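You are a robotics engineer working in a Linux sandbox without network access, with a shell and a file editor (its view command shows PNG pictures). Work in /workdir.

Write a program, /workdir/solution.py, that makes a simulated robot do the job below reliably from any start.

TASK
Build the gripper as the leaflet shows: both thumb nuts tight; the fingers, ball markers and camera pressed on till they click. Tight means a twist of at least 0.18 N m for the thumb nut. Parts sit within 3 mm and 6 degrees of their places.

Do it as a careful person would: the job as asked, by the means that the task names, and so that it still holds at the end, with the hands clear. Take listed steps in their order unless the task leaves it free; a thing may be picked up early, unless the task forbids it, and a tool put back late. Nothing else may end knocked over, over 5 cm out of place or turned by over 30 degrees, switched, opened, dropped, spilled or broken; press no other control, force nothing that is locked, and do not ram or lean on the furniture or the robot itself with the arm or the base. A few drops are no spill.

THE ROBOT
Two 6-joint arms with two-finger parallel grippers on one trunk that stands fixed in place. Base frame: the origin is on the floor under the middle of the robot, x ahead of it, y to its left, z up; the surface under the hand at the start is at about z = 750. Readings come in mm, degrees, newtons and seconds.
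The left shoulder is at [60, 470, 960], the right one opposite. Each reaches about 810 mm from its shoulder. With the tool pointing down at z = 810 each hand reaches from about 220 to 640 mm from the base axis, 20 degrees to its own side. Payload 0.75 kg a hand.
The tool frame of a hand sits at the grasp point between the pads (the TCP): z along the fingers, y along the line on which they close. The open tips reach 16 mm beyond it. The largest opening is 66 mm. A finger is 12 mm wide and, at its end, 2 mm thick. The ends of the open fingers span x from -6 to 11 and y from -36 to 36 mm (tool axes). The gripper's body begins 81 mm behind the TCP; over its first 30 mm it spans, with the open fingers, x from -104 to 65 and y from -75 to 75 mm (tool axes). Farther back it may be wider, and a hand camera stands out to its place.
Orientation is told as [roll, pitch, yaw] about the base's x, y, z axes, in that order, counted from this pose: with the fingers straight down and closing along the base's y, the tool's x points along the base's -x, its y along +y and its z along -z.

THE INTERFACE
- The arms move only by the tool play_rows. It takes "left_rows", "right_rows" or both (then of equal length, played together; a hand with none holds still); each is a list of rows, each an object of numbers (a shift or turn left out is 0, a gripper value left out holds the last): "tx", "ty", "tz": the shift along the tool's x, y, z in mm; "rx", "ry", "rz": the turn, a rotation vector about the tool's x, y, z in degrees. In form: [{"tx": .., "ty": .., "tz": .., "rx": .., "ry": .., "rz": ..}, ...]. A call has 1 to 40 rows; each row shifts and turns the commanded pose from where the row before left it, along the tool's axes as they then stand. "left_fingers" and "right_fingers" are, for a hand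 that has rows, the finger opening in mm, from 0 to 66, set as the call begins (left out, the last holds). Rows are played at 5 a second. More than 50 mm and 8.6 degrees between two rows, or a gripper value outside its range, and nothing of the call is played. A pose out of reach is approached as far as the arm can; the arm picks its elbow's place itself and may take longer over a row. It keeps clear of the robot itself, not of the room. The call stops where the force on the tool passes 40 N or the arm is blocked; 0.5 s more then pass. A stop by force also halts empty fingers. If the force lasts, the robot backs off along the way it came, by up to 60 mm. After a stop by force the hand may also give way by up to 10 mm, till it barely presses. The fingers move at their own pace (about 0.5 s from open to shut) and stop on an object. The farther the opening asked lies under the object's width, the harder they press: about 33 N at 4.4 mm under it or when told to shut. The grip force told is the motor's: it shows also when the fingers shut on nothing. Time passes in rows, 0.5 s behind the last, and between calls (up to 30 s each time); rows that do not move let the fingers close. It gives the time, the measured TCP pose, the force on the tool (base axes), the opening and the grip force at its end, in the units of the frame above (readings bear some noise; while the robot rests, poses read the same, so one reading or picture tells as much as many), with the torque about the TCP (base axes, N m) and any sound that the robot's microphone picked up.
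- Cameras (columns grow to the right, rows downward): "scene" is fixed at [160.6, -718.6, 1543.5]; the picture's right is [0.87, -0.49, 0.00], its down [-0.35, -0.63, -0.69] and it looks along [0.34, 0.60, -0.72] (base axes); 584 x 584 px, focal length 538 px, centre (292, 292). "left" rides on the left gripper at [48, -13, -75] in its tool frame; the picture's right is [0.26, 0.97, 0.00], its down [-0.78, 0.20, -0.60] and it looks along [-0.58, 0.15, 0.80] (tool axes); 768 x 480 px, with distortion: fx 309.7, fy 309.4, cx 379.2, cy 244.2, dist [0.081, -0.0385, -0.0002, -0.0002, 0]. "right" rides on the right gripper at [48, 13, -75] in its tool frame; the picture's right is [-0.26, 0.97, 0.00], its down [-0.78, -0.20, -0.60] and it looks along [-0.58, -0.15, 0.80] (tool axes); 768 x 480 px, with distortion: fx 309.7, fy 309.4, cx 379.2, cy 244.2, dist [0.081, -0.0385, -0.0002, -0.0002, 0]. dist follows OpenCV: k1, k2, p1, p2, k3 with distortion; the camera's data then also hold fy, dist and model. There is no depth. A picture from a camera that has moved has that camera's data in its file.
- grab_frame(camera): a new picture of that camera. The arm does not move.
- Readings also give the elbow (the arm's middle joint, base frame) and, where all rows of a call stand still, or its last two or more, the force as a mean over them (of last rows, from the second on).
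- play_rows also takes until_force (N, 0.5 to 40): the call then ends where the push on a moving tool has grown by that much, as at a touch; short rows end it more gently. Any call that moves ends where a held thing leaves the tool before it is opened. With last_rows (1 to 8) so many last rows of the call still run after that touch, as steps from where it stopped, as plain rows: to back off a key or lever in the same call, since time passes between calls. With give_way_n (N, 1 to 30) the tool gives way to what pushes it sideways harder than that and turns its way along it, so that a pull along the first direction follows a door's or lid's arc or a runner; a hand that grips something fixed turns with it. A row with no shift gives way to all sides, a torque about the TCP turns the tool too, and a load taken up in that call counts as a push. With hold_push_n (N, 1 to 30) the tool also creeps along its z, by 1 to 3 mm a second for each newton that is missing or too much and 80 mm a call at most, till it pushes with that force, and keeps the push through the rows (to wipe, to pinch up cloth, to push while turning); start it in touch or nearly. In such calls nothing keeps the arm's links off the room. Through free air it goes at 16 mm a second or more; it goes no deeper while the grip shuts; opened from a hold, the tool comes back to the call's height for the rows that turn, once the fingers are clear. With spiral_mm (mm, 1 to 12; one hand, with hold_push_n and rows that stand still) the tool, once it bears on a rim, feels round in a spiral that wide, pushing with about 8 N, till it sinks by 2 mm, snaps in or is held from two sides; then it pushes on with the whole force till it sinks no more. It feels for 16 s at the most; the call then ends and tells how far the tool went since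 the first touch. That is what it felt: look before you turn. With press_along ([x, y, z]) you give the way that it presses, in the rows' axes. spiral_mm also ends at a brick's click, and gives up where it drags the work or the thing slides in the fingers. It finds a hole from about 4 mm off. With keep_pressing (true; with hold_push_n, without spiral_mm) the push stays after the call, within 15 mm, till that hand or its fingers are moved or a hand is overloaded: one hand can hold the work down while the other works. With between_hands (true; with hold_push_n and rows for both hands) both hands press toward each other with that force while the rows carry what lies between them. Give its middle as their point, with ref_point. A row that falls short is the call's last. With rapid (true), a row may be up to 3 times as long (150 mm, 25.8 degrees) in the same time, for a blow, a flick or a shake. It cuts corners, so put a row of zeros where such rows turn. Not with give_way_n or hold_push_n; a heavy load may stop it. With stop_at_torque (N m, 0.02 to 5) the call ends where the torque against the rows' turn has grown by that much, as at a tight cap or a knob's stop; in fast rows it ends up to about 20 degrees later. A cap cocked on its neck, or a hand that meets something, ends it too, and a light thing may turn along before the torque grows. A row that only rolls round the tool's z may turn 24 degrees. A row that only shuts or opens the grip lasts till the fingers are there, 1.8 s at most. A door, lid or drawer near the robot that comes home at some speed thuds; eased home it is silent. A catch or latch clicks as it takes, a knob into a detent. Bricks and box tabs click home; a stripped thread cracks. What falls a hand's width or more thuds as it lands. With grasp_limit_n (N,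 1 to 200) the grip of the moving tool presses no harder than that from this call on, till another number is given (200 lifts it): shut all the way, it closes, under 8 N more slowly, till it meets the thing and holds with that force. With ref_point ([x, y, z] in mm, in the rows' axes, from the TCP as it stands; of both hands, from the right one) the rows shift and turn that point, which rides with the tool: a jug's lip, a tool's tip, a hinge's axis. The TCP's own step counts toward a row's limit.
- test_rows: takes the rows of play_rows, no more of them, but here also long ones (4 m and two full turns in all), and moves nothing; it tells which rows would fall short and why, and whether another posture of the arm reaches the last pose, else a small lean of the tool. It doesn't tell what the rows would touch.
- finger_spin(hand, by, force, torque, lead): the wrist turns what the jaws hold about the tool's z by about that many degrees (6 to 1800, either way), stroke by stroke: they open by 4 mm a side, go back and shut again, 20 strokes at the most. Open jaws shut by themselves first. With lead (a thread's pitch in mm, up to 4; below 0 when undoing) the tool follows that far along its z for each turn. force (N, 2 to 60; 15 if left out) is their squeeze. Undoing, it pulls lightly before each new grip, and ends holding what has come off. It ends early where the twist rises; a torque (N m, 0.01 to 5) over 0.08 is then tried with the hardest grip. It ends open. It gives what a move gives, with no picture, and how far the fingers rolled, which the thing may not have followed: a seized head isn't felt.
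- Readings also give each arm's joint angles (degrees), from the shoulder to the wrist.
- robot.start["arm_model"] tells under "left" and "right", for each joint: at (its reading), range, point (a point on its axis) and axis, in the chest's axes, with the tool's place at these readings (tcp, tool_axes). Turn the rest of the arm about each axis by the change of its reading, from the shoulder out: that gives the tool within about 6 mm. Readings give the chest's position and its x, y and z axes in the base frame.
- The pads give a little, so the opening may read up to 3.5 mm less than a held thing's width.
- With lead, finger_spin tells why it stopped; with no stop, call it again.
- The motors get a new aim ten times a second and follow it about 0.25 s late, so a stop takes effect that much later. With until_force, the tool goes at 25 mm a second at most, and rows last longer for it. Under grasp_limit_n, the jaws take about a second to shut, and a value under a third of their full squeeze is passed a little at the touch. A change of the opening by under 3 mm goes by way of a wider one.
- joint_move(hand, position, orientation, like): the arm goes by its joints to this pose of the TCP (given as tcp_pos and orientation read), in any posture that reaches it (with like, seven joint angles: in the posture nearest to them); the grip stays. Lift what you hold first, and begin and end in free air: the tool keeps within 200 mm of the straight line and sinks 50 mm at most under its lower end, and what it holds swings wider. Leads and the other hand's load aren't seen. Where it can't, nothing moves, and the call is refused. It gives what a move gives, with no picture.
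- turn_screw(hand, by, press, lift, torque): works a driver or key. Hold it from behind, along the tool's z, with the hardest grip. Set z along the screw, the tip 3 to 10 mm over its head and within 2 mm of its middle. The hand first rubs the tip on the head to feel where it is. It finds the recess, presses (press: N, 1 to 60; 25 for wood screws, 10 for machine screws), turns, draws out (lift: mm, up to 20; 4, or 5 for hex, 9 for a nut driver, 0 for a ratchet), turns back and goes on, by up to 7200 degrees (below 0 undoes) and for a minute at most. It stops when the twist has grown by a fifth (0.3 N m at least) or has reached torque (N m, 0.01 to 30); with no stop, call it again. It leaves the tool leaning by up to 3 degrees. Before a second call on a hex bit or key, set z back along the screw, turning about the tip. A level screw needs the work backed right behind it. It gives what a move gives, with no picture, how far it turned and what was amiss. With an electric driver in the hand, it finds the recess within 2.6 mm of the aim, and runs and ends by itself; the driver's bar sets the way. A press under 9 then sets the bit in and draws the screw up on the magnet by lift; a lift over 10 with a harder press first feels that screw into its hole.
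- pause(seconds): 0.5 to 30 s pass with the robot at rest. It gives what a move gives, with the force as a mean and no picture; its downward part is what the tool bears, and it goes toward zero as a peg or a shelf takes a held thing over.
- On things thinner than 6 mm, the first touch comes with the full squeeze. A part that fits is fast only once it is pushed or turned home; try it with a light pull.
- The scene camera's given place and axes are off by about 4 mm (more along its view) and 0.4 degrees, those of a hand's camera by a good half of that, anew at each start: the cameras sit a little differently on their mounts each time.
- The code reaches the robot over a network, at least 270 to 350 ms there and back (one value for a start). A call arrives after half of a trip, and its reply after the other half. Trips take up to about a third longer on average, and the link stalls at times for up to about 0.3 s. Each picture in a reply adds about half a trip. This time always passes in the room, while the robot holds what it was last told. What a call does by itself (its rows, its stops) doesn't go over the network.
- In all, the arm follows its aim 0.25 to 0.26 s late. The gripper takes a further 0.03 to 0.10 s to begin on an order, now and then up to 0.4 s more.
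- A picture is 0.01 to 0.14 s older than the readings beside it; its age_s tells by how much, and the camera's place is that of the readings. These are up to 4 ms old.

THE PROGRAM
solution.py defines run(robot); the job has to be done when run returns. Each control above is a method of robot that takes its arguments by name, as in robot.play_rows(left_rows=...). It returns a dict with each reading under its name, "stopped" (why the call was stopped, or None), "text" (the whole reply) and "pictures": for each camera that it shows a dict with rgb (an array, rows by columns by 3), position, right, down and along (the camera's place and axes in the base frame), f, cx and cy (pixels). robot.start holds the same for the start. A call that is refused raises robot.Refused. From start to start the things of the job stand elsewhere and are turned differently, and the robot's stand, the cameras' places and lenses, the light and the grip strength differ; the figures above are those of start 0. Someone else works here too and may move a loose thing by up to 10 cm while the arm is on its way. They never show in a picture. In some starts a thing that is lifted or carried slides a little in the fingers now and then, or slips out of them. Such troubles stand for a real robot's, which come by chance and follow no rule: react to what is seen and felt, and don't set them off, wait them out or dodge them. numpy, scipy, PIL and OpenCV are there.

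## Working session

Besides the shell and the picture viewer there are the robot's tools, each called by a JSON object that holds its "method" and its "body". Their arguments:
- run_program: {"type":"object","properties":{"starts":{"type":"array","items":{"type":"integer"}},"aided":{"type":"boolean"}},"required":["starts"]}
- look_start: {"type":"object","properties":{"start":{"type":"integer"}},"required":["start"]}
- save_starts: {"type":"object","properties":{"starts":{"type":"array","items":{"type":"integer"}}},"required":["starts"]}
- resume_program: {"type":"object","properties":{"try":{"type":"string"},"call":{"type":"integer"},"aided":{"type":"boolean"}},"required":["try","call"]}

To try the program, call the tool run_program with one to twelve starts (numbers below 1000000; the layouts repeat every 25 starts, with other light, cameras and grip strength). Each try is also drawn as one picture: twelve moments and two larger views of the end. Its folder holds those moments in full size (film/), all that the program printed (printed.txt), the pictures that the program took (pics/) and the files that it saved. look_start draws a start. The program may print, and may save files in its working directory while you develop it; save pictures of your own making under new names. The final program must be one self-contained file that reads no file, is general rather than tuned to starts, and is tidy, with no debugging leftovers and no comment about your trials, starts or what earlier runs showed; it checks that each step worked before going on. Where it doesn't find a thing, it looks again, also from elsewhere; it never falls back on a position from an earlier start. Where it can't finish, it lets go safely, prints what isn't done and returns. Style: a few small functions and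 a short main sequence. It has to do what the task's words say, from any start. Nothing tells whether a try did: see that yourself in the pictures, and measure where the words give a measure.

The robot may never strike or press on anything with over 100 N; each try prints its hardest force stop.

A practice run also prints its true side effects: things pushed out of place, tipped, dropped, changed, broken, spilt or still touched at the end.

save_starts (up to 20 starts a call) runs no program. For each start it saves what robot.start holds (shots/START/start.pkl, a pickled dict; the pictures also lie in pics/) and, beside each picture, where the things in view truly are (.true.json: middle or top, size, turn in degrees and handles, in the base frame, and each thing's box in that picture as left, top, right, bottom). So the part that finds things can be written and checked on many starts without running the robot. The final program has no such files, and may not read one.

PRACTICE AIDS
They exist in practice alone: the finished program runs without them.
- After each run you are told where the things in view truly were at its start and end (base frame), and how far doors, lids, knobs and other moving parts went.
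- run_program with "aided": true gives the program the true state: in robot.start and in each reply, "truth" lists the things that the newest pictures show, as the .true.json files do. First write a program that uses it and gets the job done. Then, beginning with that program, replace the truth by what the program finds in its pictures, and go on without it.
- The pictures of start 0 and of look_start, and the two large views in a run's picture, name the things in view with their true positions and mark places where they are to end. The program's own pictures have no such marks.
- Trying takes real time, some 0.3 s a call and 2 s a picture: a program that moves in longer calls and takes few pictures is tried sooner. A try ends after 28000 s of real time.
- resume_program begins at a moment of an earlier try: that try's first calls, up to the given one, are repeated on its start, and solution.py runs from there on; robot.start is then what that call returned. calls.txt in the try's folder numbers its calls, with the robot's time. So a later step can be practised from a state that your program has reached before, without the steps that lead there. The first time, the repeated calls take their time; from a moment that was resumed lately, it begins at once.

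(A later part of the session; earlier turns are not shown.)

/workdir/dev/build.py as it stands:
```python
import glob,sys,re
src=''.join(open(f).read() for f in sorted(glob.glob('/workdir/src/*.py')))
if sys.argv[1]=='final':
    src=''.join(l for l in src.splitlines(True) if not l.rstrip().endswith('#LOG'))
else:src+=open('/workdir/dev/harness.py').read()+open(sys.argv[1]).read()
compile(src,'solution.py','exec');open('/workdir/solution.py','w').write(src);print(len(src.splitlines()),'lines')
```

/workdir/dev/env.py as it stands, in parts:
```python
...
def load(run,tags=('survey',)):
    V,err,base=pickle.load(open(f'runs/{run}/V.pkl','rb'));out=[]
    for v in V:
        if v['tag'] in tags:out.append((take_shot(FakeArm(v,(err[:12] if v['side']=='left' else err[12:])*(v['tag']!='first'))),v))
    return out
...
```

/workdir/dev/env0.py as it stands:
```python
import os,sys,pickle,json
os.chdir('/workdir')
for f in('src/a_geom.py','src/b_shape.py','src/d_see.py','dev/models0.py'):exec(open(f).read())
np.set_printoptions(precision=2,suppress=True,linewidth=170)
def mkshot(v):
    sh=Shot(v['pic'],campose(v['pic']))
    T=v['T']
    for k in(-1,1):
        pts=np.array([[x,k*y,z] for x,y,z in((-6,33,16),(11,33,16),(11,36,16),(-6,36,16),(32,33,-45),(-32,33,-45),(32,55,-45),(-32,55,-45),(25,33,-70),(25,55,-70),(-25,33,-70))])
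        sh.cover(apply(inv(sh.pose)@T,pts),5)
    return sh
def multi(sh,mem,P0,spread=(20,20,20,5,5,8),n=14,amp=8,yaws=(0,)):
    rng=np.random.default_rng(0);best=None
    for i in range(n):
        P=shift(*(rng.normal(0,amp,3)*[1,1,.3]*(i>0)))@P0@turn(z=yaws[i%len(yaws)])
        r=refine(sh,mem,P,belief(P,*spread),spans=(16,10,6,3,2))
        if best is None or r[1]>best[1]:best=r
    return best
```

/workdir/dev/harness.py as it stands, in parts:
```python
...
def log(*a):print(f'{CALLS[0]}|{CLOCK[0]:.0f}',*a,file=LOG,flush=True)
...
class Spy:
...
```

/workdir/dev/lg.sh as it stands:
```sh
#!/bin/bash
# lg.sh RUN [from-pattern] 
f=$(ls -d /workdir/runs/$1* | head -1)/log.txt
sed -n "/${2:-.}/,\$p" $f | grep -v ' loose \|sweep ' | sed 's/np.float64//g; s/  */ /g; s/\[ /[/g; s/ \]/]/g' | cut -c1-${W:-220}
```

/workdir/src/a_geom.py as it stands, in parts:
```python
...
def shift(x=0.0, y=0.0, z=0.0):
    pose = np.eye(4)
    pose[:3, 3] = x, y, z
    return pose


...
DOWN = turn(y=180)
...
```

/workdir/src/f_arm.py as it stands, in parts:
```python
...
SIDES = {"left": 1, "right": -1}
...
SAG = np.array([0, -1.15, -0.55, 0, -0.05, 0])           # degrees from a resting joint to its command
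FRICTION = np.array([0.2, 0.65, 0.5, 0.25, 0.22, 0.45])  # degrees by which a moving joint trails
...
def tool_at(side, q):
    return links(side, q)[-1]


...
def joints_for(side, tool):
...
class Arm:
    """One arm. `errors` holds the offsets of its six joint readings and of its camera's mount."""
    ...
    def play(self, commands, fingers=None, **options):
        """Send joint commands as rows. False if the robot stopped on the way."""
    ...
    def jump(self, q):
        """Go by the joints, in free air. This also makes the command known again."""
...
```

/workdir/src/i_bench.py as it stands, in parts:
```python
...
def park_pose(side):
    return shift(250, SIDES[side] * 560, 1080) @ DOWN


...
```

View /workdir/runs/014_start12/film.png

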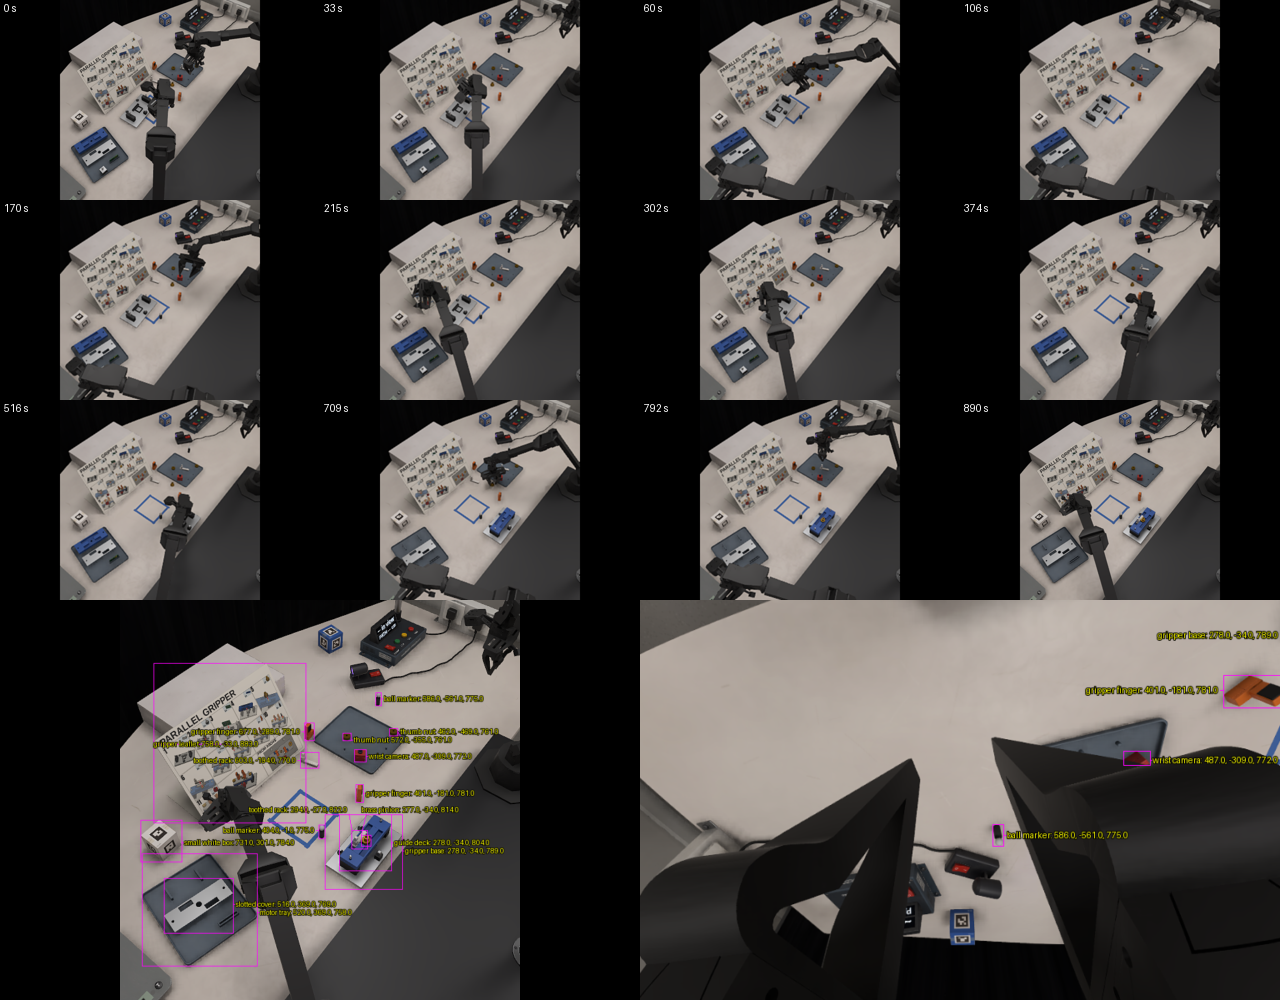

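```bash
cd /workdir; for d in runs/011_* runs/014_* runs/015_*; do echo $d $(stat -c %y $d/solution.py | cut -c12-19) $(stat -c %y $d/log.txt | cut -c12-19) $(stat -c %y $d/film.png | cut -c12-19) $(ls $d/k 2>/dev/null | head -1 | xargs -I{} stat -c %y $d/k/{} | cut -c12-19) $(tail -1 $d/calls.txt | cut -c1-80); done; cat runs/014_start12/printed.txt | head -20; df -h /workdir | tail -1; du -sh runs; free -m
```

```text
runs/011_start15 08:44:56 08:46:41 00:00:00 60 120.6 s play_rows
runs/011_start19 08:44:56 08:46:53 00:00:00 60 140.6 s play_rows
runs/011_start2 08:45:26 08:47:11 00:00:00 60 121.7 s play_rows
runs/011_start21 08:45:24 08:47:15 00:00:00 60 134.9 s play_rows
runs/011_start34 08:45:29 08:47:16 00:00:00 60 124.2 s play_rows
runs/011_start38 08:44:57 08:46:46 00:00:00 60 119.8 s play_rows
runs/011_start49 08:45:26 08:47:09 00:00:00 60 122.8 s play_rows
runs/011_start7 08:44:57 08:46:41 00:00:00 58 118.4 s play_rows
runs/014_start0 09:43:35 09:54:31 00:00:00 09:43:56 218 496.8 s play_rows
runs/014_start12 09:43:36 10:03:41 00:00:00 09:43:59 386 889.5 s grab_frame
runs/014_start7 09:43:35 09:56:35 00:00:00 09:44:20 241 591.4 s grab_frame
runs/015_start12 11:33:18 11:44:31 00:00:00 11:41:32 285 719.1 s joint_move
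failed at 5
/dev/vda        252G  3.8G   78G   5% /
1.9G	runs
               total        used        free      shared  buff/cache   available
Mem:            3984         275        3771          13         122        3709
Swap:              0           0           0
```

```bash
cd /workdir; W=190 dev/lg.sh 014_start12 "SAVED 3lined" | head -90; ls pics shots | head -20
```

```text
331|762 SAVED 3lined cpu 55
332|765 lowered [0.08 0.49 1.31 0.29 0.17 0.08] [2.9, 4.4, 10.1] 
333|767 push 4 0 [0. -0.08 0.09 0.19 -0.21 -0.01] [0.9, 0.7, 16.6] 
334|768 now [-0.09 0.4 1.22 0.09 0.37 0.09]
335|773 push 5 4 [-0.14 0.08 0.19 0.1 -0.1 -0.] [-3.4, -6.8, 17.0] 
336|774 now [-0.04 0.18 1.02 0.09 0.37 0.09]
337|779 push 10 5 [0.15 0.07 -0.02 0.29 -0.21 -0.01] [-3.7, -7.5, 22.7] 
338|780 now [-0. 0.17 1.04 -0.02 0.56 0.1]
338|780 SAVED 3lowered cpu 55
342|786 base right 0.74 [0.44 -0.15 -0.39 0.47 -0.13 -0.46] 5.3
342|786 seat pinion 0.56 [-0.19 0.06 0.45 -0.35 -0.05 0.01] TRUE [0. 0. 0.5] yaw 0 tilt 0
342|786 SAVED 4 cpu 55
342|786 ===== 4 rack
342|786 plans [((2.3), True, 'right', 0, 11.5, [511.0, -396.0, 774.0]), ((5.6), True, 'right', -20, 11.5, [601.0, -193.0, 770.0])]
344|792 refit rack [(0.63), (0.63)] [-2.27 0.31 -2.96 0.72 -0.57 0.4]
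346|797 creep 1.56 [-1.4 -0.56 0.17 -0.04 -0.39 0.03]
347|799 creep 1.52 [1.53 0.05 1.45 0.15 -0.2 0.02]
348|801 creep 0.86 [-0.04 -0.86 -0.42 0.07 0.21 -0.15]
349|801 refit rack [(0.54), (0.53)] [0.45 -0.43 -1.01 0.32 -0.2 -0.02]
353|809 at grasp [2.8 -1.29 3.61 0.15 0.57 0.58] gap 9.9 11.5
354|812 lifted [-2.09 -0.37 33.81] [0.32 -2.09 -1.28 -0.02 0.36 -0.23] [10.37 35.11 84.84 -1.41 61.47 -9.57]
355|812 load rack [0.53, 0.62] [2.89 -0.5 3.67 3.14 -9.11 -0.53] gap 9.9
357|818 load rack [0.64] [-0.05 0.12 0.16 0.3 0.15 -0.03] gap 9.9
357|818 base right 0.73 [0.74 -0.42 -0.46 0.31 -0.32 0.13] 4.4
357|818 line 1.7 [0.68 1.55 -12.05 -0.09 -0.25 -0.08]
358|820 creep 1.47 [0.09 -1.45 2.99 0.13 -0.29 0.32]
359|822 creep 3.59 [2.58 1.09 2.12 -0.26 0.76 -0.17]
360|824 creep 2.49 [-0.77 -1.77 -2.35 0.21 -0.25 -0.13]
361|826 creep 1.6 [-1.16 0.94 -0.63 0.11 -0.16 -0.14]
362|828 creep 0.57 [0.03 -0.57 -0.29 -0.11 -0.25 -0.05]
363|828 load rack [0.66] [0.01 0.05 0.11 0.27 -0.04 -0.01] gap 9.9
363|828 base right 0.7 [-0.34 -0.12 -0.33 0.24 -0.26 0.02] 2.6
363|828 line 0.78 [0.5 -0.58 -0.14 0.15 -0.32 -0.05]
364|831 creep 1.11 [-0.96 -0.26 -0.46 0.16 -0.02 -0.01]
365|833 creep 1.76 [1.07 0.39 2.17 -0.24 0.39 0.02]
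366|835 creep 0.35 [-0.06 0.23 -0.36 -0.06 -0.03 0.09]
367|835 load rack [0.69] [0.03 0.08 0.08 0.35 0. -0.01] gap 9.9
367|835 base right 0.73 [0.16 0.23 -0.2 0.24 -0.22 0.04] 2.1
367|835 line 0.49 [-0.19 0.51 -0.24 0.23 -0.05 0.11]
367|835 SAVED 4lined cpu 58
368|838 lowered [0.08 -0.36 2.1 0.42 0.35 0.04] [2.6, 5.4, 6.5] 
369|840 push 4 0 [-1.28 -0.81 3.7 0.1 0.1 -0.] [-3.8, -10.1, 8.4] 
370|841 now [1.21 -0.38 -1.52 0.23 -0.36 0.09]
370|841 SAVED 4lowered cpu 58
374|848 base right 0.68 [-0.22 -0.12 0.01 0.12 0.11 -0.05] 0.5
374|848 seat rack 0.71 [1.01 -0.47 -0.33 -0.34 -0.71 0.62] TRUE [1.3 -1.3 0.] yaw -0 tilt 0
374|848 SAVED 5 cpu 58
374|848 ===== 5 rack
374|848 plans [((6.5), True, 'right', -10, 11.5, [601.0, -193.0, 770.0])]
376|853 refit rack [(0.57), (0.56)] [-3.15 -2.49 -4.01 0.29 0.05 0.18]
378|858 creep 0.65 [0.22 -0.61 2.48 -0.03 -0.07 -0.17]
379|858 refit rack [(0.48), (0.38)] [-0.4 0.49 -3.87 0.37 0.23 -0.71]
379|858 plans [((12.9), False, 'left', 30, 11, [671.0, 154.0, 774.0]), ((2.8), True, 'right', 0, 11.5, [402.0, -147.0, 773.0])]
381|865 refit rack [(0.08), (0.15)] [-2.87 7.29 0.66 0.91 0.6 -174.37]
381|865 plans [((12.9), False, 'left', 30, 11, [671.0, 154.0, 774.0]), ((4.5), True, 'right', -10, 11.5, [612.0, -267.0, 773.0])]
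383|872 refit rack [(0.2), (0.21)] [0.67 -8.08 -1.17 0.27 0.15 -19.53]
383|872 plans [((12.9), False, 'left', 30, 11, [671.0, 154.0, 774.0]), ((13.4), False, 'left', -40, 11, [754.0, 322.0, 775.0])]
386|889 refit rack [(0.48), (0.69)] [-31.81 24.56 6.02 77.22 64.23 76.31]
386|889 plans []
386|889 Traceback (most recent call last):
 File "solution.py", line 1776, in steps
 log('=====',k,s.kind.name);build(b,s);save(b,k+1)
 ~~~~~^^^^^
 File "solution.py", line 1710, in build
 raise Trouble("no plan")
<run_path>.Trouble: no plan

pics:

shots:
0
1
10
11
12
13
14
15
16
17
18
19
2
20
21
22
23
```

```bash
cd /workdir; cat dev/h1.py dev/h2.py | cut -c1-200; sed -n 1,57p dev/old_arm.py | cut -c1-160 | grep -n "def \|dither" ; ls tmp; sed -n 1,12p runs/014_start12/calls.txt; grep -l -i "dither\|shake" runs/*/solution.py
```

```text
exec(open('/workdir/dev/env0.py').read())
V=pickle.load(open('runs/009_start0/V.pkl','rb'));L=[]
for side,dx in(('left',[0.31,0.6,-3.23,-0.42,0.15,0.02]),('right',[-1.56,-1.15,-1.18,0.17,-0.22,0.31])):
    W=[v for v in V if v['side']==side]
    sh=[Shot(v['pic'],campose(v['pic'])) for v in W[::2]]
    im=np.percentile(np.array([s.rgb for s in sh]),70,axis=0);im=(255*(im/255)**.5).astype('uint8')[...,::-1].copy()
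    im=cv2.resize(im,None,fx=1.5,fy=1.5,interpolation=cv2.INTER_CUBIC)
    X=inv(W[0]['T'])@sh[0].pose@untwist(np.array(dx))
    for k in(-1,1):
      for z in(16,0,-15,-30,-45):
        for x in range(-30,31,10):
            u=sh[0].pixels(apply(inv(X),[[x,k*33,z]]))[0]*1.5+.25
            if x!=0:cv2.circle(im,tuple(u.round().astype(int)),2,(0,255,0) if x>0 else(255,100,0),-1)
            else:cv2.circle(im,tuple(u.round().astype(int)),3,(0,0,255),-1)
    L.append(im)
cv2.imwrite('tmp/o.png',np.vstack(L))
exec(open('/workdir/dev/env0.py').read())
V=pickle.load(open('runs/009_start0/V.pkl','rb'))
P={'left':[[(420,223),(418,265),(200,670),(165,697),(230,303),(130,275),(40,310),(383,290),(205,406),(178,655)],[(718,299),(699,333),(770,715),(915,450),(1010,460),(1097,570),(733,368),(888,525)]],
'right':[[(427,1027),(445,1060),(380,1435),(240,1180),(130,1197),(43,1310)],[(727,952),(729,993),(945,1395),(935,1037),(1040,1012)]]}
for side,dx in(('left',[0.31,0.6,-3.23,-0.42,0.15,0.02]),('right',[-1.56,-1.15,-1.18,0.17,-0.22,0.31])):
    v=[v for v in V if v['side']==side][0];sh=Shot(v['pic'],campose(v['pic']));X=inv(v['T'])@sh.pose@untwist(np.array(dx));print(side,X[:3,3],v['read'][side+'_finger_gap'],np.round(X[:3,:3],4).tolist(
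    for f in P[side]:
        o=[]
        for u in f:
            u=(np.array(u)-[0,720*(side=='right')]-.25)/1.5;r=X[:3,:3]@np.r_[(u-sh.centre)/sh.focal,1];y=33*np.sign(r[1]);o.append((X[:3,3]+r*(y-X[1,3])/r[1]).round(1).tolist())
        print(o)
5:def fk(side,q):
8:def ik(side,T,reach=596):
20:def pose_of(r,side):
25:def log(*a):print(*a,file=LOG,flush=True)
27:    def __init__(s,robot,side):
29:    def took(s,r,tag):
36:    def play(s,poses,fingers=None,**kw):
44:    def go(s,T,step=45,**kw):
51:    def jm(s,T):
55:def cam_in_tool(st,side):
V7.pkl
V8.pkl
a.png
a.txt
b.txt
c_base.png
c_board.png
c_camera.png
c_cover.png
c_deck.png
c_finger.png
c_hand.png
c_marker.png
c_motor.png
c_nut.png
c_pinion.png
c_rack.png
cal0.pkl
cal19.pkl
fit_base.pkl
fit_cover.pkl
fit_deck.pkl
fit_finger.pkl
fit_marker.pkl
fit_rack.pkl
l1.png
l2.png
log.txt
m1.png
m1.py
m2.png
m2.py
m3.png
main.py
o.png
o_base.png
o_board.png
o_camera.png
o_cover.png
o_deck.png
o_finger.png
o_marker.png
o_motor.png
o_nut.png
o_pinion.png
o_rack.png
scenes0.png
scenes1.png
scenes2.png
1 3.3 s joint_move
2 5.7 s joint_move
3 6.1 s grab_frame
4 12.5 s play_rows
5 12.9 s grab_frame
6 17.3 s play_rows
7 17.7 s grab_frame
8 20.2 s play_rows
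9 20.6 s grab_frame
10 27.4 s play_rows
11 27.8 s grab_frame
12 32.3 s play_rows
```

```bash
cd /workdir; cat > tmp/m3.py <<'E'
def run(robot):
    n=int(os.getcwd().split('start')[-1]) if 'start' in os.getcwd() else int(abs(robot.start['left_tcp_pos'][0])*10)
    robot=Spy(robot);log(os.getcwd(),n)
    arms={s:Arm(robot,s,np.zeros(12)) for s in SIDES}
    for s,a in arms.items():a.jump(joints_for(s,park_pose(s)))
    side=('left','right')[n%2];a=arms[side];k=SIDES[side]
    P=[shift(290,-20*k,930),shift(420,350*k,930),shift(570,400*k,930)][n//2%3]@DOWN
    q0=joints_for(side,P);a.jump(q0);rng=np.random.default_rng(n);R=[]
    sense=np.sign(joints_for(side,shift(z=-6)@P)-q0+1e-9)
    def dither(amp,rows,per):
        t=np.arange(rows);w=(np.cos(np.pi*t) if per==2 else np.tile([1,1,-1,-1],20)[:rows])*(1-t/rows)
        return [SAG+amp*FRICTION*x for x in w]+[SAG]
    def ramp(back,rows,wait=2):
        return [SAG+sense*(-FRICTION-back)]*wait+[SAG+sense*(FRICTION-back*(1-(j+1)/rows)) for j in range(rows)]
    S={'d2a':dither(3,10,2),'d2b':dither(2.2,20,2),'d4a':dither(2,16,4),'d2c':dither(5,16,2),
       'old':[SAG+sense*(-FRICTION-.5)]*2+[SAG+sense*(FRICTION-.5*p) for p in(.6,.25,0)],'r1':ramp(1,8),'r2':ramp(1,3),'r3':ramp(2,3),'step':ramp(1,1,3)}
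    for rep in range(6):
        d=rng.normal(size=6)*.3*(rep>1)
        for name,seq in S.items():
            q=q0+d;a.play([q+x for x in seq]);R.append((name,q,a.raw.copy(),sense))
    I=[];a.play([q0+SAG-2*sense]*3)
    for j in range(30):
        c=q0+SAG+sense*(-1+.1*j);a.play([c]);I.append((c,a.raw.copy()))
    pickle.dump((side,q0,R,I),open('R.pkl','wb'))
E
python dev/build.py tmp/m3.py
```

```text
1801 lines
```

{"method": "run_program", "body": {"starts": [0,1,2,7,34,17]}}

```text
start 0: the program ran to its end; ended at 215 s after 88 calls; force stops 0; side effects: none; picture: runs/016_start0/film.png
truly, at the start (base frame, mm): gripper base middle [430.0, 14.0, 789.0], turned 0.0 degrees; stepper motor middle [390.0, 377.0, 777.0], turned 71.0 degrees; guide deck middle [611.0, 365.0, 773.0], turned -91.0 degrees; brass pinion middle [777.0, -351.0, 762.0], turned 60.0 degrees; slotted cover middle [531.0, 290.0, 769.0], turned -90.0 degrees; toothed rack middle [539.0, -247.0, 770.0], turned 132.0 degrees; toothed rack middle [520.0, -148.0, 770.0], turned 74.0 degrees; thumb nut middle [411.0, -509.0, 761.0], turned 99.0 degrees; thumb nut middle [507.0, -425.0, 761.0], turned 74.0 degrees; gripper finger middle [592.0, -151.0, 781.0], turned -113.0 degrees; gripper finger middle [544.0, -505.0, 785.0], turned 149.0 degrees; ball marker middle [777.0, -412.0, 775.0], turned -70.0 degrees; ball marker middle [688.0, -319.0, 775.0], turned 129.0 degrees; wrist camera middle [582.0, -398.0, 772.0], turned 155.0 degrees; motor tray middle [535.0, 290.0, 758.0], turned -90.0 degrees; gripper leaflet middle [734.0, -66.0, 883.0], turned -93.0 degrees
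truly, at the end (base frame, mm): gripper base middle [430.0, 14.0, 789.0], turned 0.0 degrees; stepper motor middle [390.0, 377.0, 777.0], turned 71.0 degrees; driver board middle [457.0, 250.0, 769.0], turned -90.0 degrees; guide deck middle [611.0, 365.0, 773.0], turned -91.0 degrees; brass pinion middle [777.0, -351.0, 762.0], turned 60.0 degrees; slotted cover middle [531.0, 290.0, 769.0], turned -90.0 degrees; toothed rack middle [539.0, -247.0, 770.0], turned 132.0 degrees; toothed rack middle [520.0, -148.0, 770.0], turned 74.0 degrees; thumb nut middle [411.0, -509.0, 761.0], turned 99.0 degrees; thumb nut middle [507.0, -425.0, 761.0], turned 74.0 degrees; gripper finger middle [592.0, -151.0, 781.0], turned -113.0 degrees; gripper finger middle [544.0, -505.0, 785.0], turned 149.0 degrees; ball marker middle [777.0, -412.0, 775.0], turned -70.0 degrees; ball marker middle [688.0, -319.0, 775.0], turned 129.0 degrees; wrist camera middle [582.0, -398.0, 772.0], turned 155.0 degrees; finger tray middle [502.0, -453.0, 756.0], turned -90.0 degrees
truly, parts that move: table scale tare button slides from 0 (shut) to 2 (open) mm: -0 at the start, -0 to -0 on the way, -0 at the end

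start 1: the program ran to its end; ended at 213 s after 88 calls; force stops 0; side effects: none; picture: runs/016_start1/film.png
truly, at the start (base frame, mm): gripper base middle [516.0, 4.0, 789.0], turned -85.0 degrees; stepper motor middle [596.0, 234.0, 777.0], turned 11.0 degrees; driver board middle [428.0, 416.0, 769.0], turned -103.0 degrees; guide deck middle [410.0, 221.0, 758.0], turned -161.0 degrees; brass pinion middle [708.0, -270.0, 762.0], turned 105.0 degrees; slotted cover middle [509.0, 438.0, 769.0], turned -103.0 degrees; toothed rack middle [577.0, -288.0, 774.0], turned -113.0 degrees; toothed rack middle [723.0, -436.0, 770.0], turned 124.0 degrees; thumb nut middle [434.0, -403.0, 761.0], turned -83.0 degrees; thumb nut middle [393.0, -53.0, 757.0], turned -144.0 degrees; gripper finger middle [572.0, -499.0, 781.0], turned 157.0 degrees; gripper finger middle [513.0, -481.0, 781.0], turned -136.0 degrees; ball marker middle [549.0, -188.0, 775.0], turned -127.0 degrees; ball marker middle [393.0, -215.0, 775.0], turned -74.0 degrees; wrist camera middle [605.0, -410.0, 772.0], turned 130.0 degrees; motor tray middle [513.0, 437.0, 758.0], turned -103.0 degrees
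truly, at the end (base frame, mm): gripper base middle [516.0, 4.0, 789.0], turned -85.0 degrees; stepper motor middle [596.0, 234.0, 777.0], turned 11.0 degrees; guide deck middle [410.0, 221.0, 758.0], turned -161.0 degrees; brass pinion middle [708.0, -270.0, 762.0], turned 105.0 degrees; slotted cover middle [509.0, 438.0, 769.0], turned -103.0 degrees; toothed rack middle [577.0, -288.0, 774.0], turned -113.0 degrees; toothed rack middle [723.0, -436.0, 770.0], turned 124.0 degrees; thumb nut middle [434.0, -403.0, 761.0], turned -83.0 degrees; thumb nut middle [393.0, -53.0, 757.0], turned -144.0 degrees; gripper finger middle [572.0, -499.0, 781.0], turned 157.0 degrees; gripper finger middle [513.0, -481.0, 781.0], turned -136.0 degrees; ball marker middle [549.0, -188.0, 775.0], turned -127.0 degrees; ball marker middle [393.0, -215.0, 775.0], turned -74.0 degrees; wrist camera middle [605.0, -410.0, 772.0], turned 130.0 degrees; table scale tare button middle [444.0, 620.0, 769.0], slid to -0.0 (shut 0.0, open 2.0); motor tray middle [513.0, 437.0, 758.0], turned -103.0 degrees
truly, parts that move: table scale tare button slides from 0 (shut) to 2 (open) mm: -0 at the start, -0 to -0 on the way, -0 at the end

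start 2: the program ran to its end; ended at 209 s after 88 calls; force stops 0; side effects: none; picture: runs/016_start2/film.png
truly, at the start (base frame, mm): gripper base middle [465.0, -11.0, 789.0], turned 139.0 degrees; driver board middle [457.0, 350.0, 769.0], turned -90.0 degrees; guide deck middle [629.0, 342.0, 774.0], turned 77.0 degrees; brass pinion middle [494.0, -173.0, 762.0], turned -86.0 degrees; slotted cover middle [531.0, 390.0, 769.0], turned -90.0 degrees; toothed rack middle [690.0, -228.0, 756.0], turned 105.0 degrees; toothed rack middle [583.0, -492.0, 770.0], turned 76.0 degrees; thumb nut middle [439.0, -377.0, 761.0], turned -19.0 degrees; thumb nut middle [445.0, -478.0, 757.0], turned -151.0 degrees; gripper finger middle [783.0, -290.0, 781.0], turned -118.0 degrees; gripper finger middle [418.0, -202.0, 781.0], turned 160.0 degrees; ball marker middle [529.0, -306.0, 779.0], turned 21.0 degrees; ball marker middle [537.0, -344.0, 779.0], turned -122.0 degrees; wrist camera middle [545.0, -176.0, 768.0], turned 98.0 degrees; table scale tare button middle [444.0, 620.0, 769.0], slid to -0.0 (shut 0.0, open 2.0); table scale middle [530.0, 675.0, 759.0], turned -90.0 degrees
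truly, at the end (base frame, mm): gripper base middle [465.0, -11.0, 789.0], turned 139.0 degrees; stepper motor middle [480.0, 549.0, 777.0], turned 115.0 degrees; driver board middle [457.0, 350.0, 769.0], turned -90.0 degrees; guide deck middle [629.0, 342.0, 774.0], turned 77.0 degrees; slotted cover middle [531.0, 390.0, 769.0], turned -90.0 degrees; toothed rack middle [690.0, -228.0, 756.0], turned 105.0 degrees; toothed rack middle [583.0, -492.0, 770.0], turned 76.0 degrees; thumb nut middle [439.0, -377.0, 761.0], turned -19.0 degrees; thumb nut middle [445.0, -478.0, 757.0], turned -151.0 degrees; gripper finger middle [783.0, -290.0, 781.0], turned -118.0 degrees; gripper finger middle [418.0, -202.0, 781.0], turned 160.0 degrees; ball marker middle [529.0, -306.0, 779.0], turned 21.0 degrees; ball marker middle [537.0, -344.0, 779.0], turned -122.0 degrees; wrist camera middle [545.0, -176.0, 768.0], turned 98.0 degrees; motor tray middle [535.0, 390.0, 758.0], turned -90.0 degrees; table scale tare button middle [444.0, 620.0, 769.0], slid to -0.0 (shut 0.0, open 2.0)
truly, parts that move: table scale tare button slides from 0 (shut) to 2 (open) mm: -0 at the start, -0 to -0 on the way, -0 at the end

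start 7: the program ran to its end; ended at 214 s after 88 calls; force stops 0; side effects: none; picture: runs/016_start7/film.png
truly, at the start (base frame, mm): gripper base middle [508.0, 177.0, 789.0], turned 179.0 degrees; stepper motor middle [550.0, 591.0, 777.0], turned -161.0 degrees; driver board middle [451.0, 416.0, 769.0], turned -88.0 degrees; guide deck middle [383.0, 443.0, 765.0], turned 93.0 degrees; brass pinion middle [596.0, -63.0, 762.0], turned 104.0 degrees; slotted cover middle [523.0, 460.0, 769.0], turned -88.0 degrees; toothed rack middle [533.0, -137.0, 770.0], turned 90.0 degrees; toothed rack middle [598.0, -308.0, 774.0], turned -10.0 degrees; thumb nut middle [399.0, 57.0, 757.0], turned 176.0 degrees; thumb nut middle [549.0, -58.0, 757.0], turned -174.0 degrees; gripper finger middle [477.0, -236.0, 785.0], turned -40.0 degrees; gripper finger middle [583.0, -427.0, 781.0], turned 137.0 degrees; ball marker middle [556.0, -352.0, 779.0], turned 65.0 degrees; ball marker middle [406.0, -36.0, 775.0], turned -83.0 degrees; wrist camera middle [684.0, -267.0, 768.0], turned 148.0 degrees; finger tray middle [535.0, -280.0, 756.0], turned -90.0 degrees
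truly, at the end (base frame, mm): gripper base middle [508.0, 177.0, 789.0], turned 179.0 degrees; stepper motor middle [550.0, 591.0, 777.0], turned -161.0 degrees; driver board middle [451.0, 416.0, 769.0], turned -88.0 degrees; guide deck middle [383.0, 443.0, 765.0], turned 93.0 degrees; brass pinion middle [596.0, -63.0, 762.0], turned 104.0 degrees; slotted cover middle [523.0, 460.0, 769.0], turned -88.0 degrees; toothed rack middle [533.0, -137.0, 770.0], turned 90.0 degrees; toothed rack middle [598.0, -308.0, 774.0], turned -10.0 degrees; thumb nut middle [399.0, 57.0, 757.0], turned 176.0 degrees; thumb nut middle [549.0, -58.0, 757.0], turned -174.0 degrees; gripper finger middle [477.0, -236.0, 785.0], turned -40.0 degrees; gripper finger middle [583.0, -427.0, 781.0], turned 137.0 degrees; ball marker middle [556.0, -352.0, 779.0], turned 65.0 degrees; ball marker middle [406.0, -36.0, 775.0], turned -83.0 degrees; wrist camera middle [684.0, -267.0, 768.0], turned 148.0 degrees; table scale tare button middle [444.0, 670.0, 769.0], slid to -0.0 (shut 0.0, open 2.0)
truly, parts that move: table scale tare button slides from 0 (shut) to 2 (open) mm: -0 at the start, -0 to -0 on the way, -0 at the end

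start 34: the program ran to its end; ended at 215 s after 88 calls; force stops 0; side effects: none; picture: runs/016_start34/film.png
truly, at the start (base frame, mm): gripper base middle [461.0, -58.0, 789.0], turned -176.0 degrees; stepper motor middle [481.0, 142.0, 777.0], turned -72.0 degrees; driver board middle [435.0, 299.0, 769.0], turned -92.0 degrees; guide deck middle [592.0, 334.0, 774.0], turned -92.0 degrees; brass pinion middle [612.0, -499.0, 766.0], turned -98.0 degrees; slotted cover middle [510.0, 337.0, 769.0], turned -92.0 degrees; toothed rack middle [601.0, -161.0, 770.0], turned 175.0 degrees; toothed rack middle [572.0, -281.0, 770.0], turned 3.0 degrees; thumb nut middle [731.0, -398.0, 757.0], turned 164.0 degrees; thumb nut middle [626.0, -364.0, 761.0], turned 96.0 degrees; gripper finger middle [659.0, -560.0, 781.0], turned -23.0 degrees; gripper finger middle [392.0, -451.0, 781.0], turned 164.0 degrees; ball marker middle [391.0, -371.0, 775.0], turned 6.0 degrees; ball marker middle [476.0, -493.0, 779.0], turned -58.0 degrees; wrist camera middle [541.0, -629.0, 768.0], turned -35.0 degrees; finger tray middle [535.0, -430.0, 756.0], turned -90.0 degrees
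truly, at the end (base frame, mm): gripper base middle [461.0, -58.0, 789.0], turned -176.0 degrees; stepper motor middle [481.0, 142.0, 777.0], turned -72.0 degrees; driver board middle [435.0, 299.0, 769.0], turned -92.0 degrees; guide deck middle [592.0, 334.0, 774.0], turned -92.0 degrees; brass pinion middle [612.0, -499.0, 766.0], turned -98.0 degrees; slotted cover middle [510.0, 337.0, 769.0], turned -92.0 degrees; toothed rack middle [601.0, -161.0, 770.0], turned 175.0 degrees; toothed rack middle [572.0, -281.0, 770.0], turned 3.0 degrees; thumb nut middle [731.0, -398.0, 757.0], turned 164.0 degrees; thumb nut middle [626.0, -364.0, 761.0], turned 96.0 degrees; gripper finger middle [659.0, -560.0, 781.0], turned -23.0 degrees; gripper finger middle [392.0, -451.0, 781.0], turned 164.0 degrees; ball marker middle [391.0, -371.0, 775.0], turned 6.0 degrees; ball marker middle [476.0, -493.0, 779.0], turned -58.0 degrees; wrist camera middle [541.0, -629.0, 768.0], turned -35.0 degrees; motor tray middle [514.0, 336.0, 758.0], turned -92.0 degrees
truly, parts that move: table scale tare button slides from 0 (shut) to 2 (open) mm: -0 at the start, -0 to -0 on the way, -0 at the end

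start 17: the program ran to its end; ended at 209 s after 88 calls; force stops 0; side effects: none; picture: runs/016_start17/film.png
truly, at the start (base frame, mm): gripper base middle [512.0, -66.0, 789.0], turned 0.0 degrees; stepper motor middle [507.0, 165.0, 777.0], turned 75.0 degrees; driver board middle [507.0, 250.0, 769.0], turned -90.0 degrees; guide deck middle [470.0, 436.0, 758.0], turned 176.0 degrees; brass pinion middle [593.0, -239.0, 762.0], turned 26.0 degrees; slotted cover middle [581.0, 290.0, 769.0], turned -90.0 degrees; toothed rack middle [500.0, -284.0, 770.0], turned 173.0 degrees; toothed rack middle [773.0, -445.0, 770.0], turned -3.0 degrees; thumb nut middle [647.0, -417.0, 761.0], turned -175.0 degrees; thumb nut middle [444.0, -538.0, 757.0], turned -73.0 degrees; gripper finger middle [600.0, -469.0, 785.0], turned -136.0 degrees; gripper finger middle [501.0, -584.0, 781.0], turned -71.0 degrees; ball marker middle [505.0, -206.0, 775.0], turned -5.0 degrees; ball marker middle [465.0, -158.0, 775.0], turned 51.0 degrees; wrist camera middle [572.0, -625.0, 768.0], turned 37.0 degrees; motor tray middle [585.0, 290.0, 758.0], turned -90.0 degrees
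truly, at the end (base frame, mm): gripper base middle [512.0, -66.0, 789.0], turned 0.0 degrees; stepper motor middle [507.0, 165.0, 777.0], turned 75.0 degrees; driver board middle [507.0, 250.0, 769.0], turned -90.0 degrees; guide deck middle [470.0, 436.0, 758.0], turned 176.0 degrees; brass pinion middle [593.0, -239.0, 762.0], turned 26.0 degrees; slotted cover middle [581.0, 290.0, 769.0], turned -90.0 degrees; toothed rack middle [500.0, -284.0, 770.0], turned 173.0 degrees; toothed rack middle [773.0, -445.0, 770.0], turned -3.0 degrees; thumb nut middle [647.0, -417.0, 761.0], turned -175.0 degrees; thumb nut middle [444.0, -538.0, 757.0], turned -73.0 degrees; gripper finger middle [600.0, -469.0, 785.0], turned -136.0 degrees; gripper finger middle [501.0, -584.0, 781.0], turned -71.0 degrees; ball marker middle [505.0, -206.0, 775.0], turned -5.0 degrees; ball marker middle [465.0, -158.0, 775.0], turned 51.0 degrees; wrist camera middle [572.0, -625.0, 768.0], turned 37.0 degrees; finger tray middle [585.0, -430.0, 756.0], turned -90.0 degrees
truly, parts that move: table scale tare button slides from 0 (shut) to 2 (open) mm: -0 at the start, -0 to -0 on the way, -0 at the end
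```

```bash
cd /workdir; cat > dev/c1.py <<'E'
exec(open('/workdir/dev/env.py').read())
run=sys.argv[1]
for d in sorted(glob.glob(f'runs/{run}_*')):
    side,q0,R,I=pickle.load(open(d+'/R.pkl','rb'));print(open(d+'/log.txt').readline().strip(),side,tool_at(side,q0)[:3,3].round())
    for name in dict.fromkeys(r[0] for r in R):
        E=np.array([r[2]-r[1] for r in R if r[0]==name]);X=np.array([(tool_at(side,r[2])-tool_at(side,r[1]))[:3,3] for r in R if r[0]==name])
        print(f'  {name:5}','mean',X.mean(0).round(1),'sd',X.std(0),'| joint sd',E.std(0))
import matplotlib
E
python dev/c1.py 016 2>&1 | head -64
```

```text
0|0 /workdir/runs/016_start0 0 left [290. -20. 930.]
  d2a   mean [ 1.1 -0.1 -0.7] sd [1.07 0.73 2.62] | joint sd [0.09 0.19 0.75 0.06 0.6  0.14]
  d2b   mean [ 0.8 -0.9 -0.8] sd [0.65 1.05 1.73] | joint sd [0.04 0.19 0.57 0.06 0.49 0.04]
  d4a   mean [ 0.8 -0.7 -1. ] sd [0.63 1.   2.08] | joint sd [0.01 0.37 0.77 0.06 0.47 0.04]
  d2c   mean [ 0.7 -0.6 -1. ] sd [1.3  0.97 2.02] | joint sd [0.08 0.3  0.78 0.1  0.51 0.13]
  old   mean [ 0.6 -1.  -0.1] sd [1.02 0.64 1.44] | joint sd [0.05 0.23 0.57 0.16 0.36 0.11]
  r1    mean [ 1.  -0.7 -0.3] sd [0.72 0.98 1.92] | joint sd [0.04 0.17 0.46 0.12 0.21 0.12]
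  r2    mean [ 0.6 -1.1  0.4] sd [0.65 0.92 1.28] | joint sd [0.1  0.26 0.51 0.18 0.31 0.22]
  r3    mean [ 0.9 -0.8  0.8] sd [1.07 1.24 0.78] | joint sd [0.16 0.41 0.73 0.14 0.41 0.2 ]
  step  mean [ 0.6 -1.8  1.8] sd [1.6  1.04 1.2 ] | joint sd [0.15 0.42 0.83 0.11 0.55 0.16]
0|0 /workdir/runs/016_start1 1 right [290.  20. 930.]
  d2a   mean [0.3 0.5 0.5] sd [0.68 0.76 2.01] | joint sd [0.08 0.24 0.2  0.1  0.17 0.08]
  d2b   mean [ 0.1 -0.  -0. ] sd [0.56 0.67 1.41] | joint sd [0.08 0.2  0.21 0.06 0.09 0.07]
  d4a   mean [ 0.7  0.5 -0.9] sd [0.61 0.6  0.98] | joint sd [0.04 0.17 0.24 0.08 0.13 0.09]
  d2c   mean [ 0.5  0.8 -0.5] sd [0.57 0.63 1.22] | joint sd [0.08 0.12 0.3  0.1  0.16 0.16]
  old   mean [ 0.9 -0.7 -1.5] sd [0.67 0.62 2.24] | joint sd [0.06 0.26 0.17 0.07 0.17 0.12]
  r1    mean [ 1.2 -0.2 -0.6] sd [0.5  0.64 0.86] | joint sd [0.08 0.11 0.19 0.16 0.15 0.22]
  r2    mean [1.  0.4 0.5] sd [0.25 0.61 0.95] | joint sd [0.07 0.14 0.26 0.13 0.14 0.1 ]
  r3    mean [1.1 0.2 0.5] sd [0.39 0.3  0.81] | joint sd [0.03 0.23 0.29 0.08 0.27 0.07]
  step  mean [0.5 0.6 1.1] sd [0.78 0.57 0.81] | joint sd [0.08 0.26 0.37 0.1  0.25 0.08]
0|0 /workdir/runs/016_start17 17 right [ 570. -400.  930.]
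  d2a   mean [-0.6  0.   0.6] sd [0.85 0.83 2.64] | joint sd [0.11 0.26 0.24 0.08 0.1  0.16]
  d2b   mean [-1.1 -0.8 -1.6] sd [1.42 0.74 1.39] | joint sd [0.06 0.19 0.44 0.06 0.23 0.03]
  d4a   mean [-1.3 -1.3 -1.7] sd [0.93 0.71 0.68] | joint sd [0.07 0.22 0.35 0.08 0.2  0.08]
  d2c   mean [-1.4 -1.  -1.1] sd [1.3  0.56 2.61] | joint sd [0.09 0.13 0.45 0.08 0.29 0.17]
  old   mean [-1.4 -0.9 -2. ] sd [0.78 0.82 1.03] | joint sd [0.1  0.06 0.26 0.09 0.11 0.08]
  r1    mean [-2.1 -1.4 -2.5] sd [0.67 0.39 1.04] | joint sd [0.05 0.25 0.39 0.06 0.3  0.14]
  r2    mean [-2.3 -1.8 -1.8] sd [0.48 1.12 0.78] | joint sd [0.12 0.11 0.17 0.1  0.25 0.18]
  r3    mean [-1.4 -0.8 -0.9] sd [0.95 1.49 0.89] | joint sd [0.18 0.25 0.49 0.08 0.35 0.18]
  step  mean [-1.7  0.5  0.2] sd [1.71 2.31 1.46] | joint sd [0.32 0.32 0.68 0.16 0.4  0.37]
0|0 /workdir/runs/016_start2 2 left [420. 350. 930.]
  d2a   mean [-0.5  0.3  3.3] sd [1.2  0.67 0.5 ] | joint sd [0.06 0.26 0.29 0.13 0.16 0.16]
  d2b   mean [-0.1  0.3  2.9] sd [0.77 0.19 0.59] | joint sd [0.04 0.14 0.16 0.07 0.06 0.07]
  d4a   mean [-0.6  0.6  3.2] sd [0.48 0.57 0.91] | joint sd [0.08 0.14 0.09 0.08 0.12 0.1 ]
  d2c   mean [-0.1  0.6  3. ] sd [1.51 0.37 0.95] | joint sd [0.08 0.22 0.25 0.09 0.07 0.11]
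  old   mean [0.  0.9 2.3] sd [0.87 0.44 0.63] | joint sd [0.13 0.16 0.12 0.15 0.18 0.16]
  r1    mean [-0.5  0.9  2.1] sd [0.5  0.22 0.42] | joint sd [0.09 0.15 0.13 0.13 0.1  0.14]
  r2    mean [-0.5  1.   2.2] sd [0.53 0.5  0.54] | joint sd [0.08 0.12 0.07 0.07 0.06 0.17]
  r3    mean [-0.5  0.6  2.5] sd [0.98 0.5  1.1 ] | joint sd [0.16 0.22 0.16 0.15 0.19 0.34]
  step  mean [-0.6  1.   2.9] sd [0.85 0.88 0.94] | joint sd [0.07 0.24 0.24 0.12 0.17 0.18]
0|0 /workdir/runs/016_start34 34 left [570. 400. 930.]
  d2a   mean [-1.7  0.3 -1.3] sd [0.88 1.22 1.68] | joint sd [0.13 0.3  0.4  0.07 0.25 0.14]
  d2b   mean [-0.8  0.1 -1.6] sd [1.29 0.51 2.42] | joint sd [0.04 0.27 0.45 0.06 0.22 0.09]
  d4a   mean [-1.4  0.3 -1. ] sd [1.07 1.15 2.12] | joint sd [0.12 0.25 0.44 0.09 0.31 0.13]
  d2c   mean [-2.3  0.4 -1.6] sd [1.42 1.08 2.03] | joint sd [0.11 0.24 0.38 0.05 0.17 0.16]
  old   mean [-1.7  0.6  0.1] sd [1.31 0.13 0.99] | joint sd [0.02 0.23 0.43 0.1  0.18 0.1 ]
  r1    mean [-1.9  1.  -0.7] sd [1.26 0.79 0.98] | joint sd [0.05 0.22 0.49 0.13 0.22 0.07]
  r2    mean [-2.1  0.9  0.4] sd [1.33 1.09 0.73] | joint sd [0.17 0.25 0.55 0.17 0.25 0.11]
  r3    mean [-1.6  1.2  0.7] sd [1.03 0.77 0.83] | joint sd [0.12 0.18 0.44 0.16 0.22 0.06]
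  step  mean [-2.  -0.3 -0. ] sd [2.03 1.99 1.21] | joint sd [0.24 0.44 0.91 0.11 0.49 0.16]
0|0 /workdir/runs/016_start7 7 right [290.  20. 930.]
  d2a   mean [0.6 0.3 0.7] sd [0.43 0.81 1.21] | joint sd [0.06 0.12 0.18 0.1  0.16 0.09]
  d2b   mean [ 0.4  0.  -0.5] sd [0.42 0.86 1.51] | joint sd [0.05 0.12 0.35 0.06 0.32 0.08]
  d4a   mean [0.5 0.4 0.2] sd [0.47 0.5  1.18] | joint sd [0.04 0.1  0.32 0.09 0.25 0.08]
  d2c   mean [0.  0.2 0.4] sd [0.45 0.68 2.05] | joint sd [0.06 0.07 0.46 0.05 0.39 0.07]
  old   mean [ 0.8  0.3 -0. ] sd [0.37 0.33 1.04] | joint sd [0.05 0.08 0.25 0.12 0.26 0.12]
  r1    mean [1.  0.  0.5] sd [0.15 0.46 0.62] | joint sd [0.04 0.17 0.22 0.12 0.27 0.11]
  r2    mean [ 0.4 -0.2  0.4] sd [0.21 0.81 1.26] | joint sd [0.05 0.08 0.17 0.12 0.12 0.11]
  r3    mean [0.4 0.8 1.4] sd [0.54 0.22 0.77] | joint sd [0.06 0.21 0.33 0.12 0.24 0.1 ]
  step  mean [0.1 0.8 2.3] sd [0.68 0.26 0.66] | joint sd [0.07 0.16 0.39 0.15 0.27 0.03]
Traceback (most recent call last):
  File "/workdir/dev/c1.py", line 8, in <module>
    import matplotlib
ModuleNotFoundError: No module named 'matplotlib'
```

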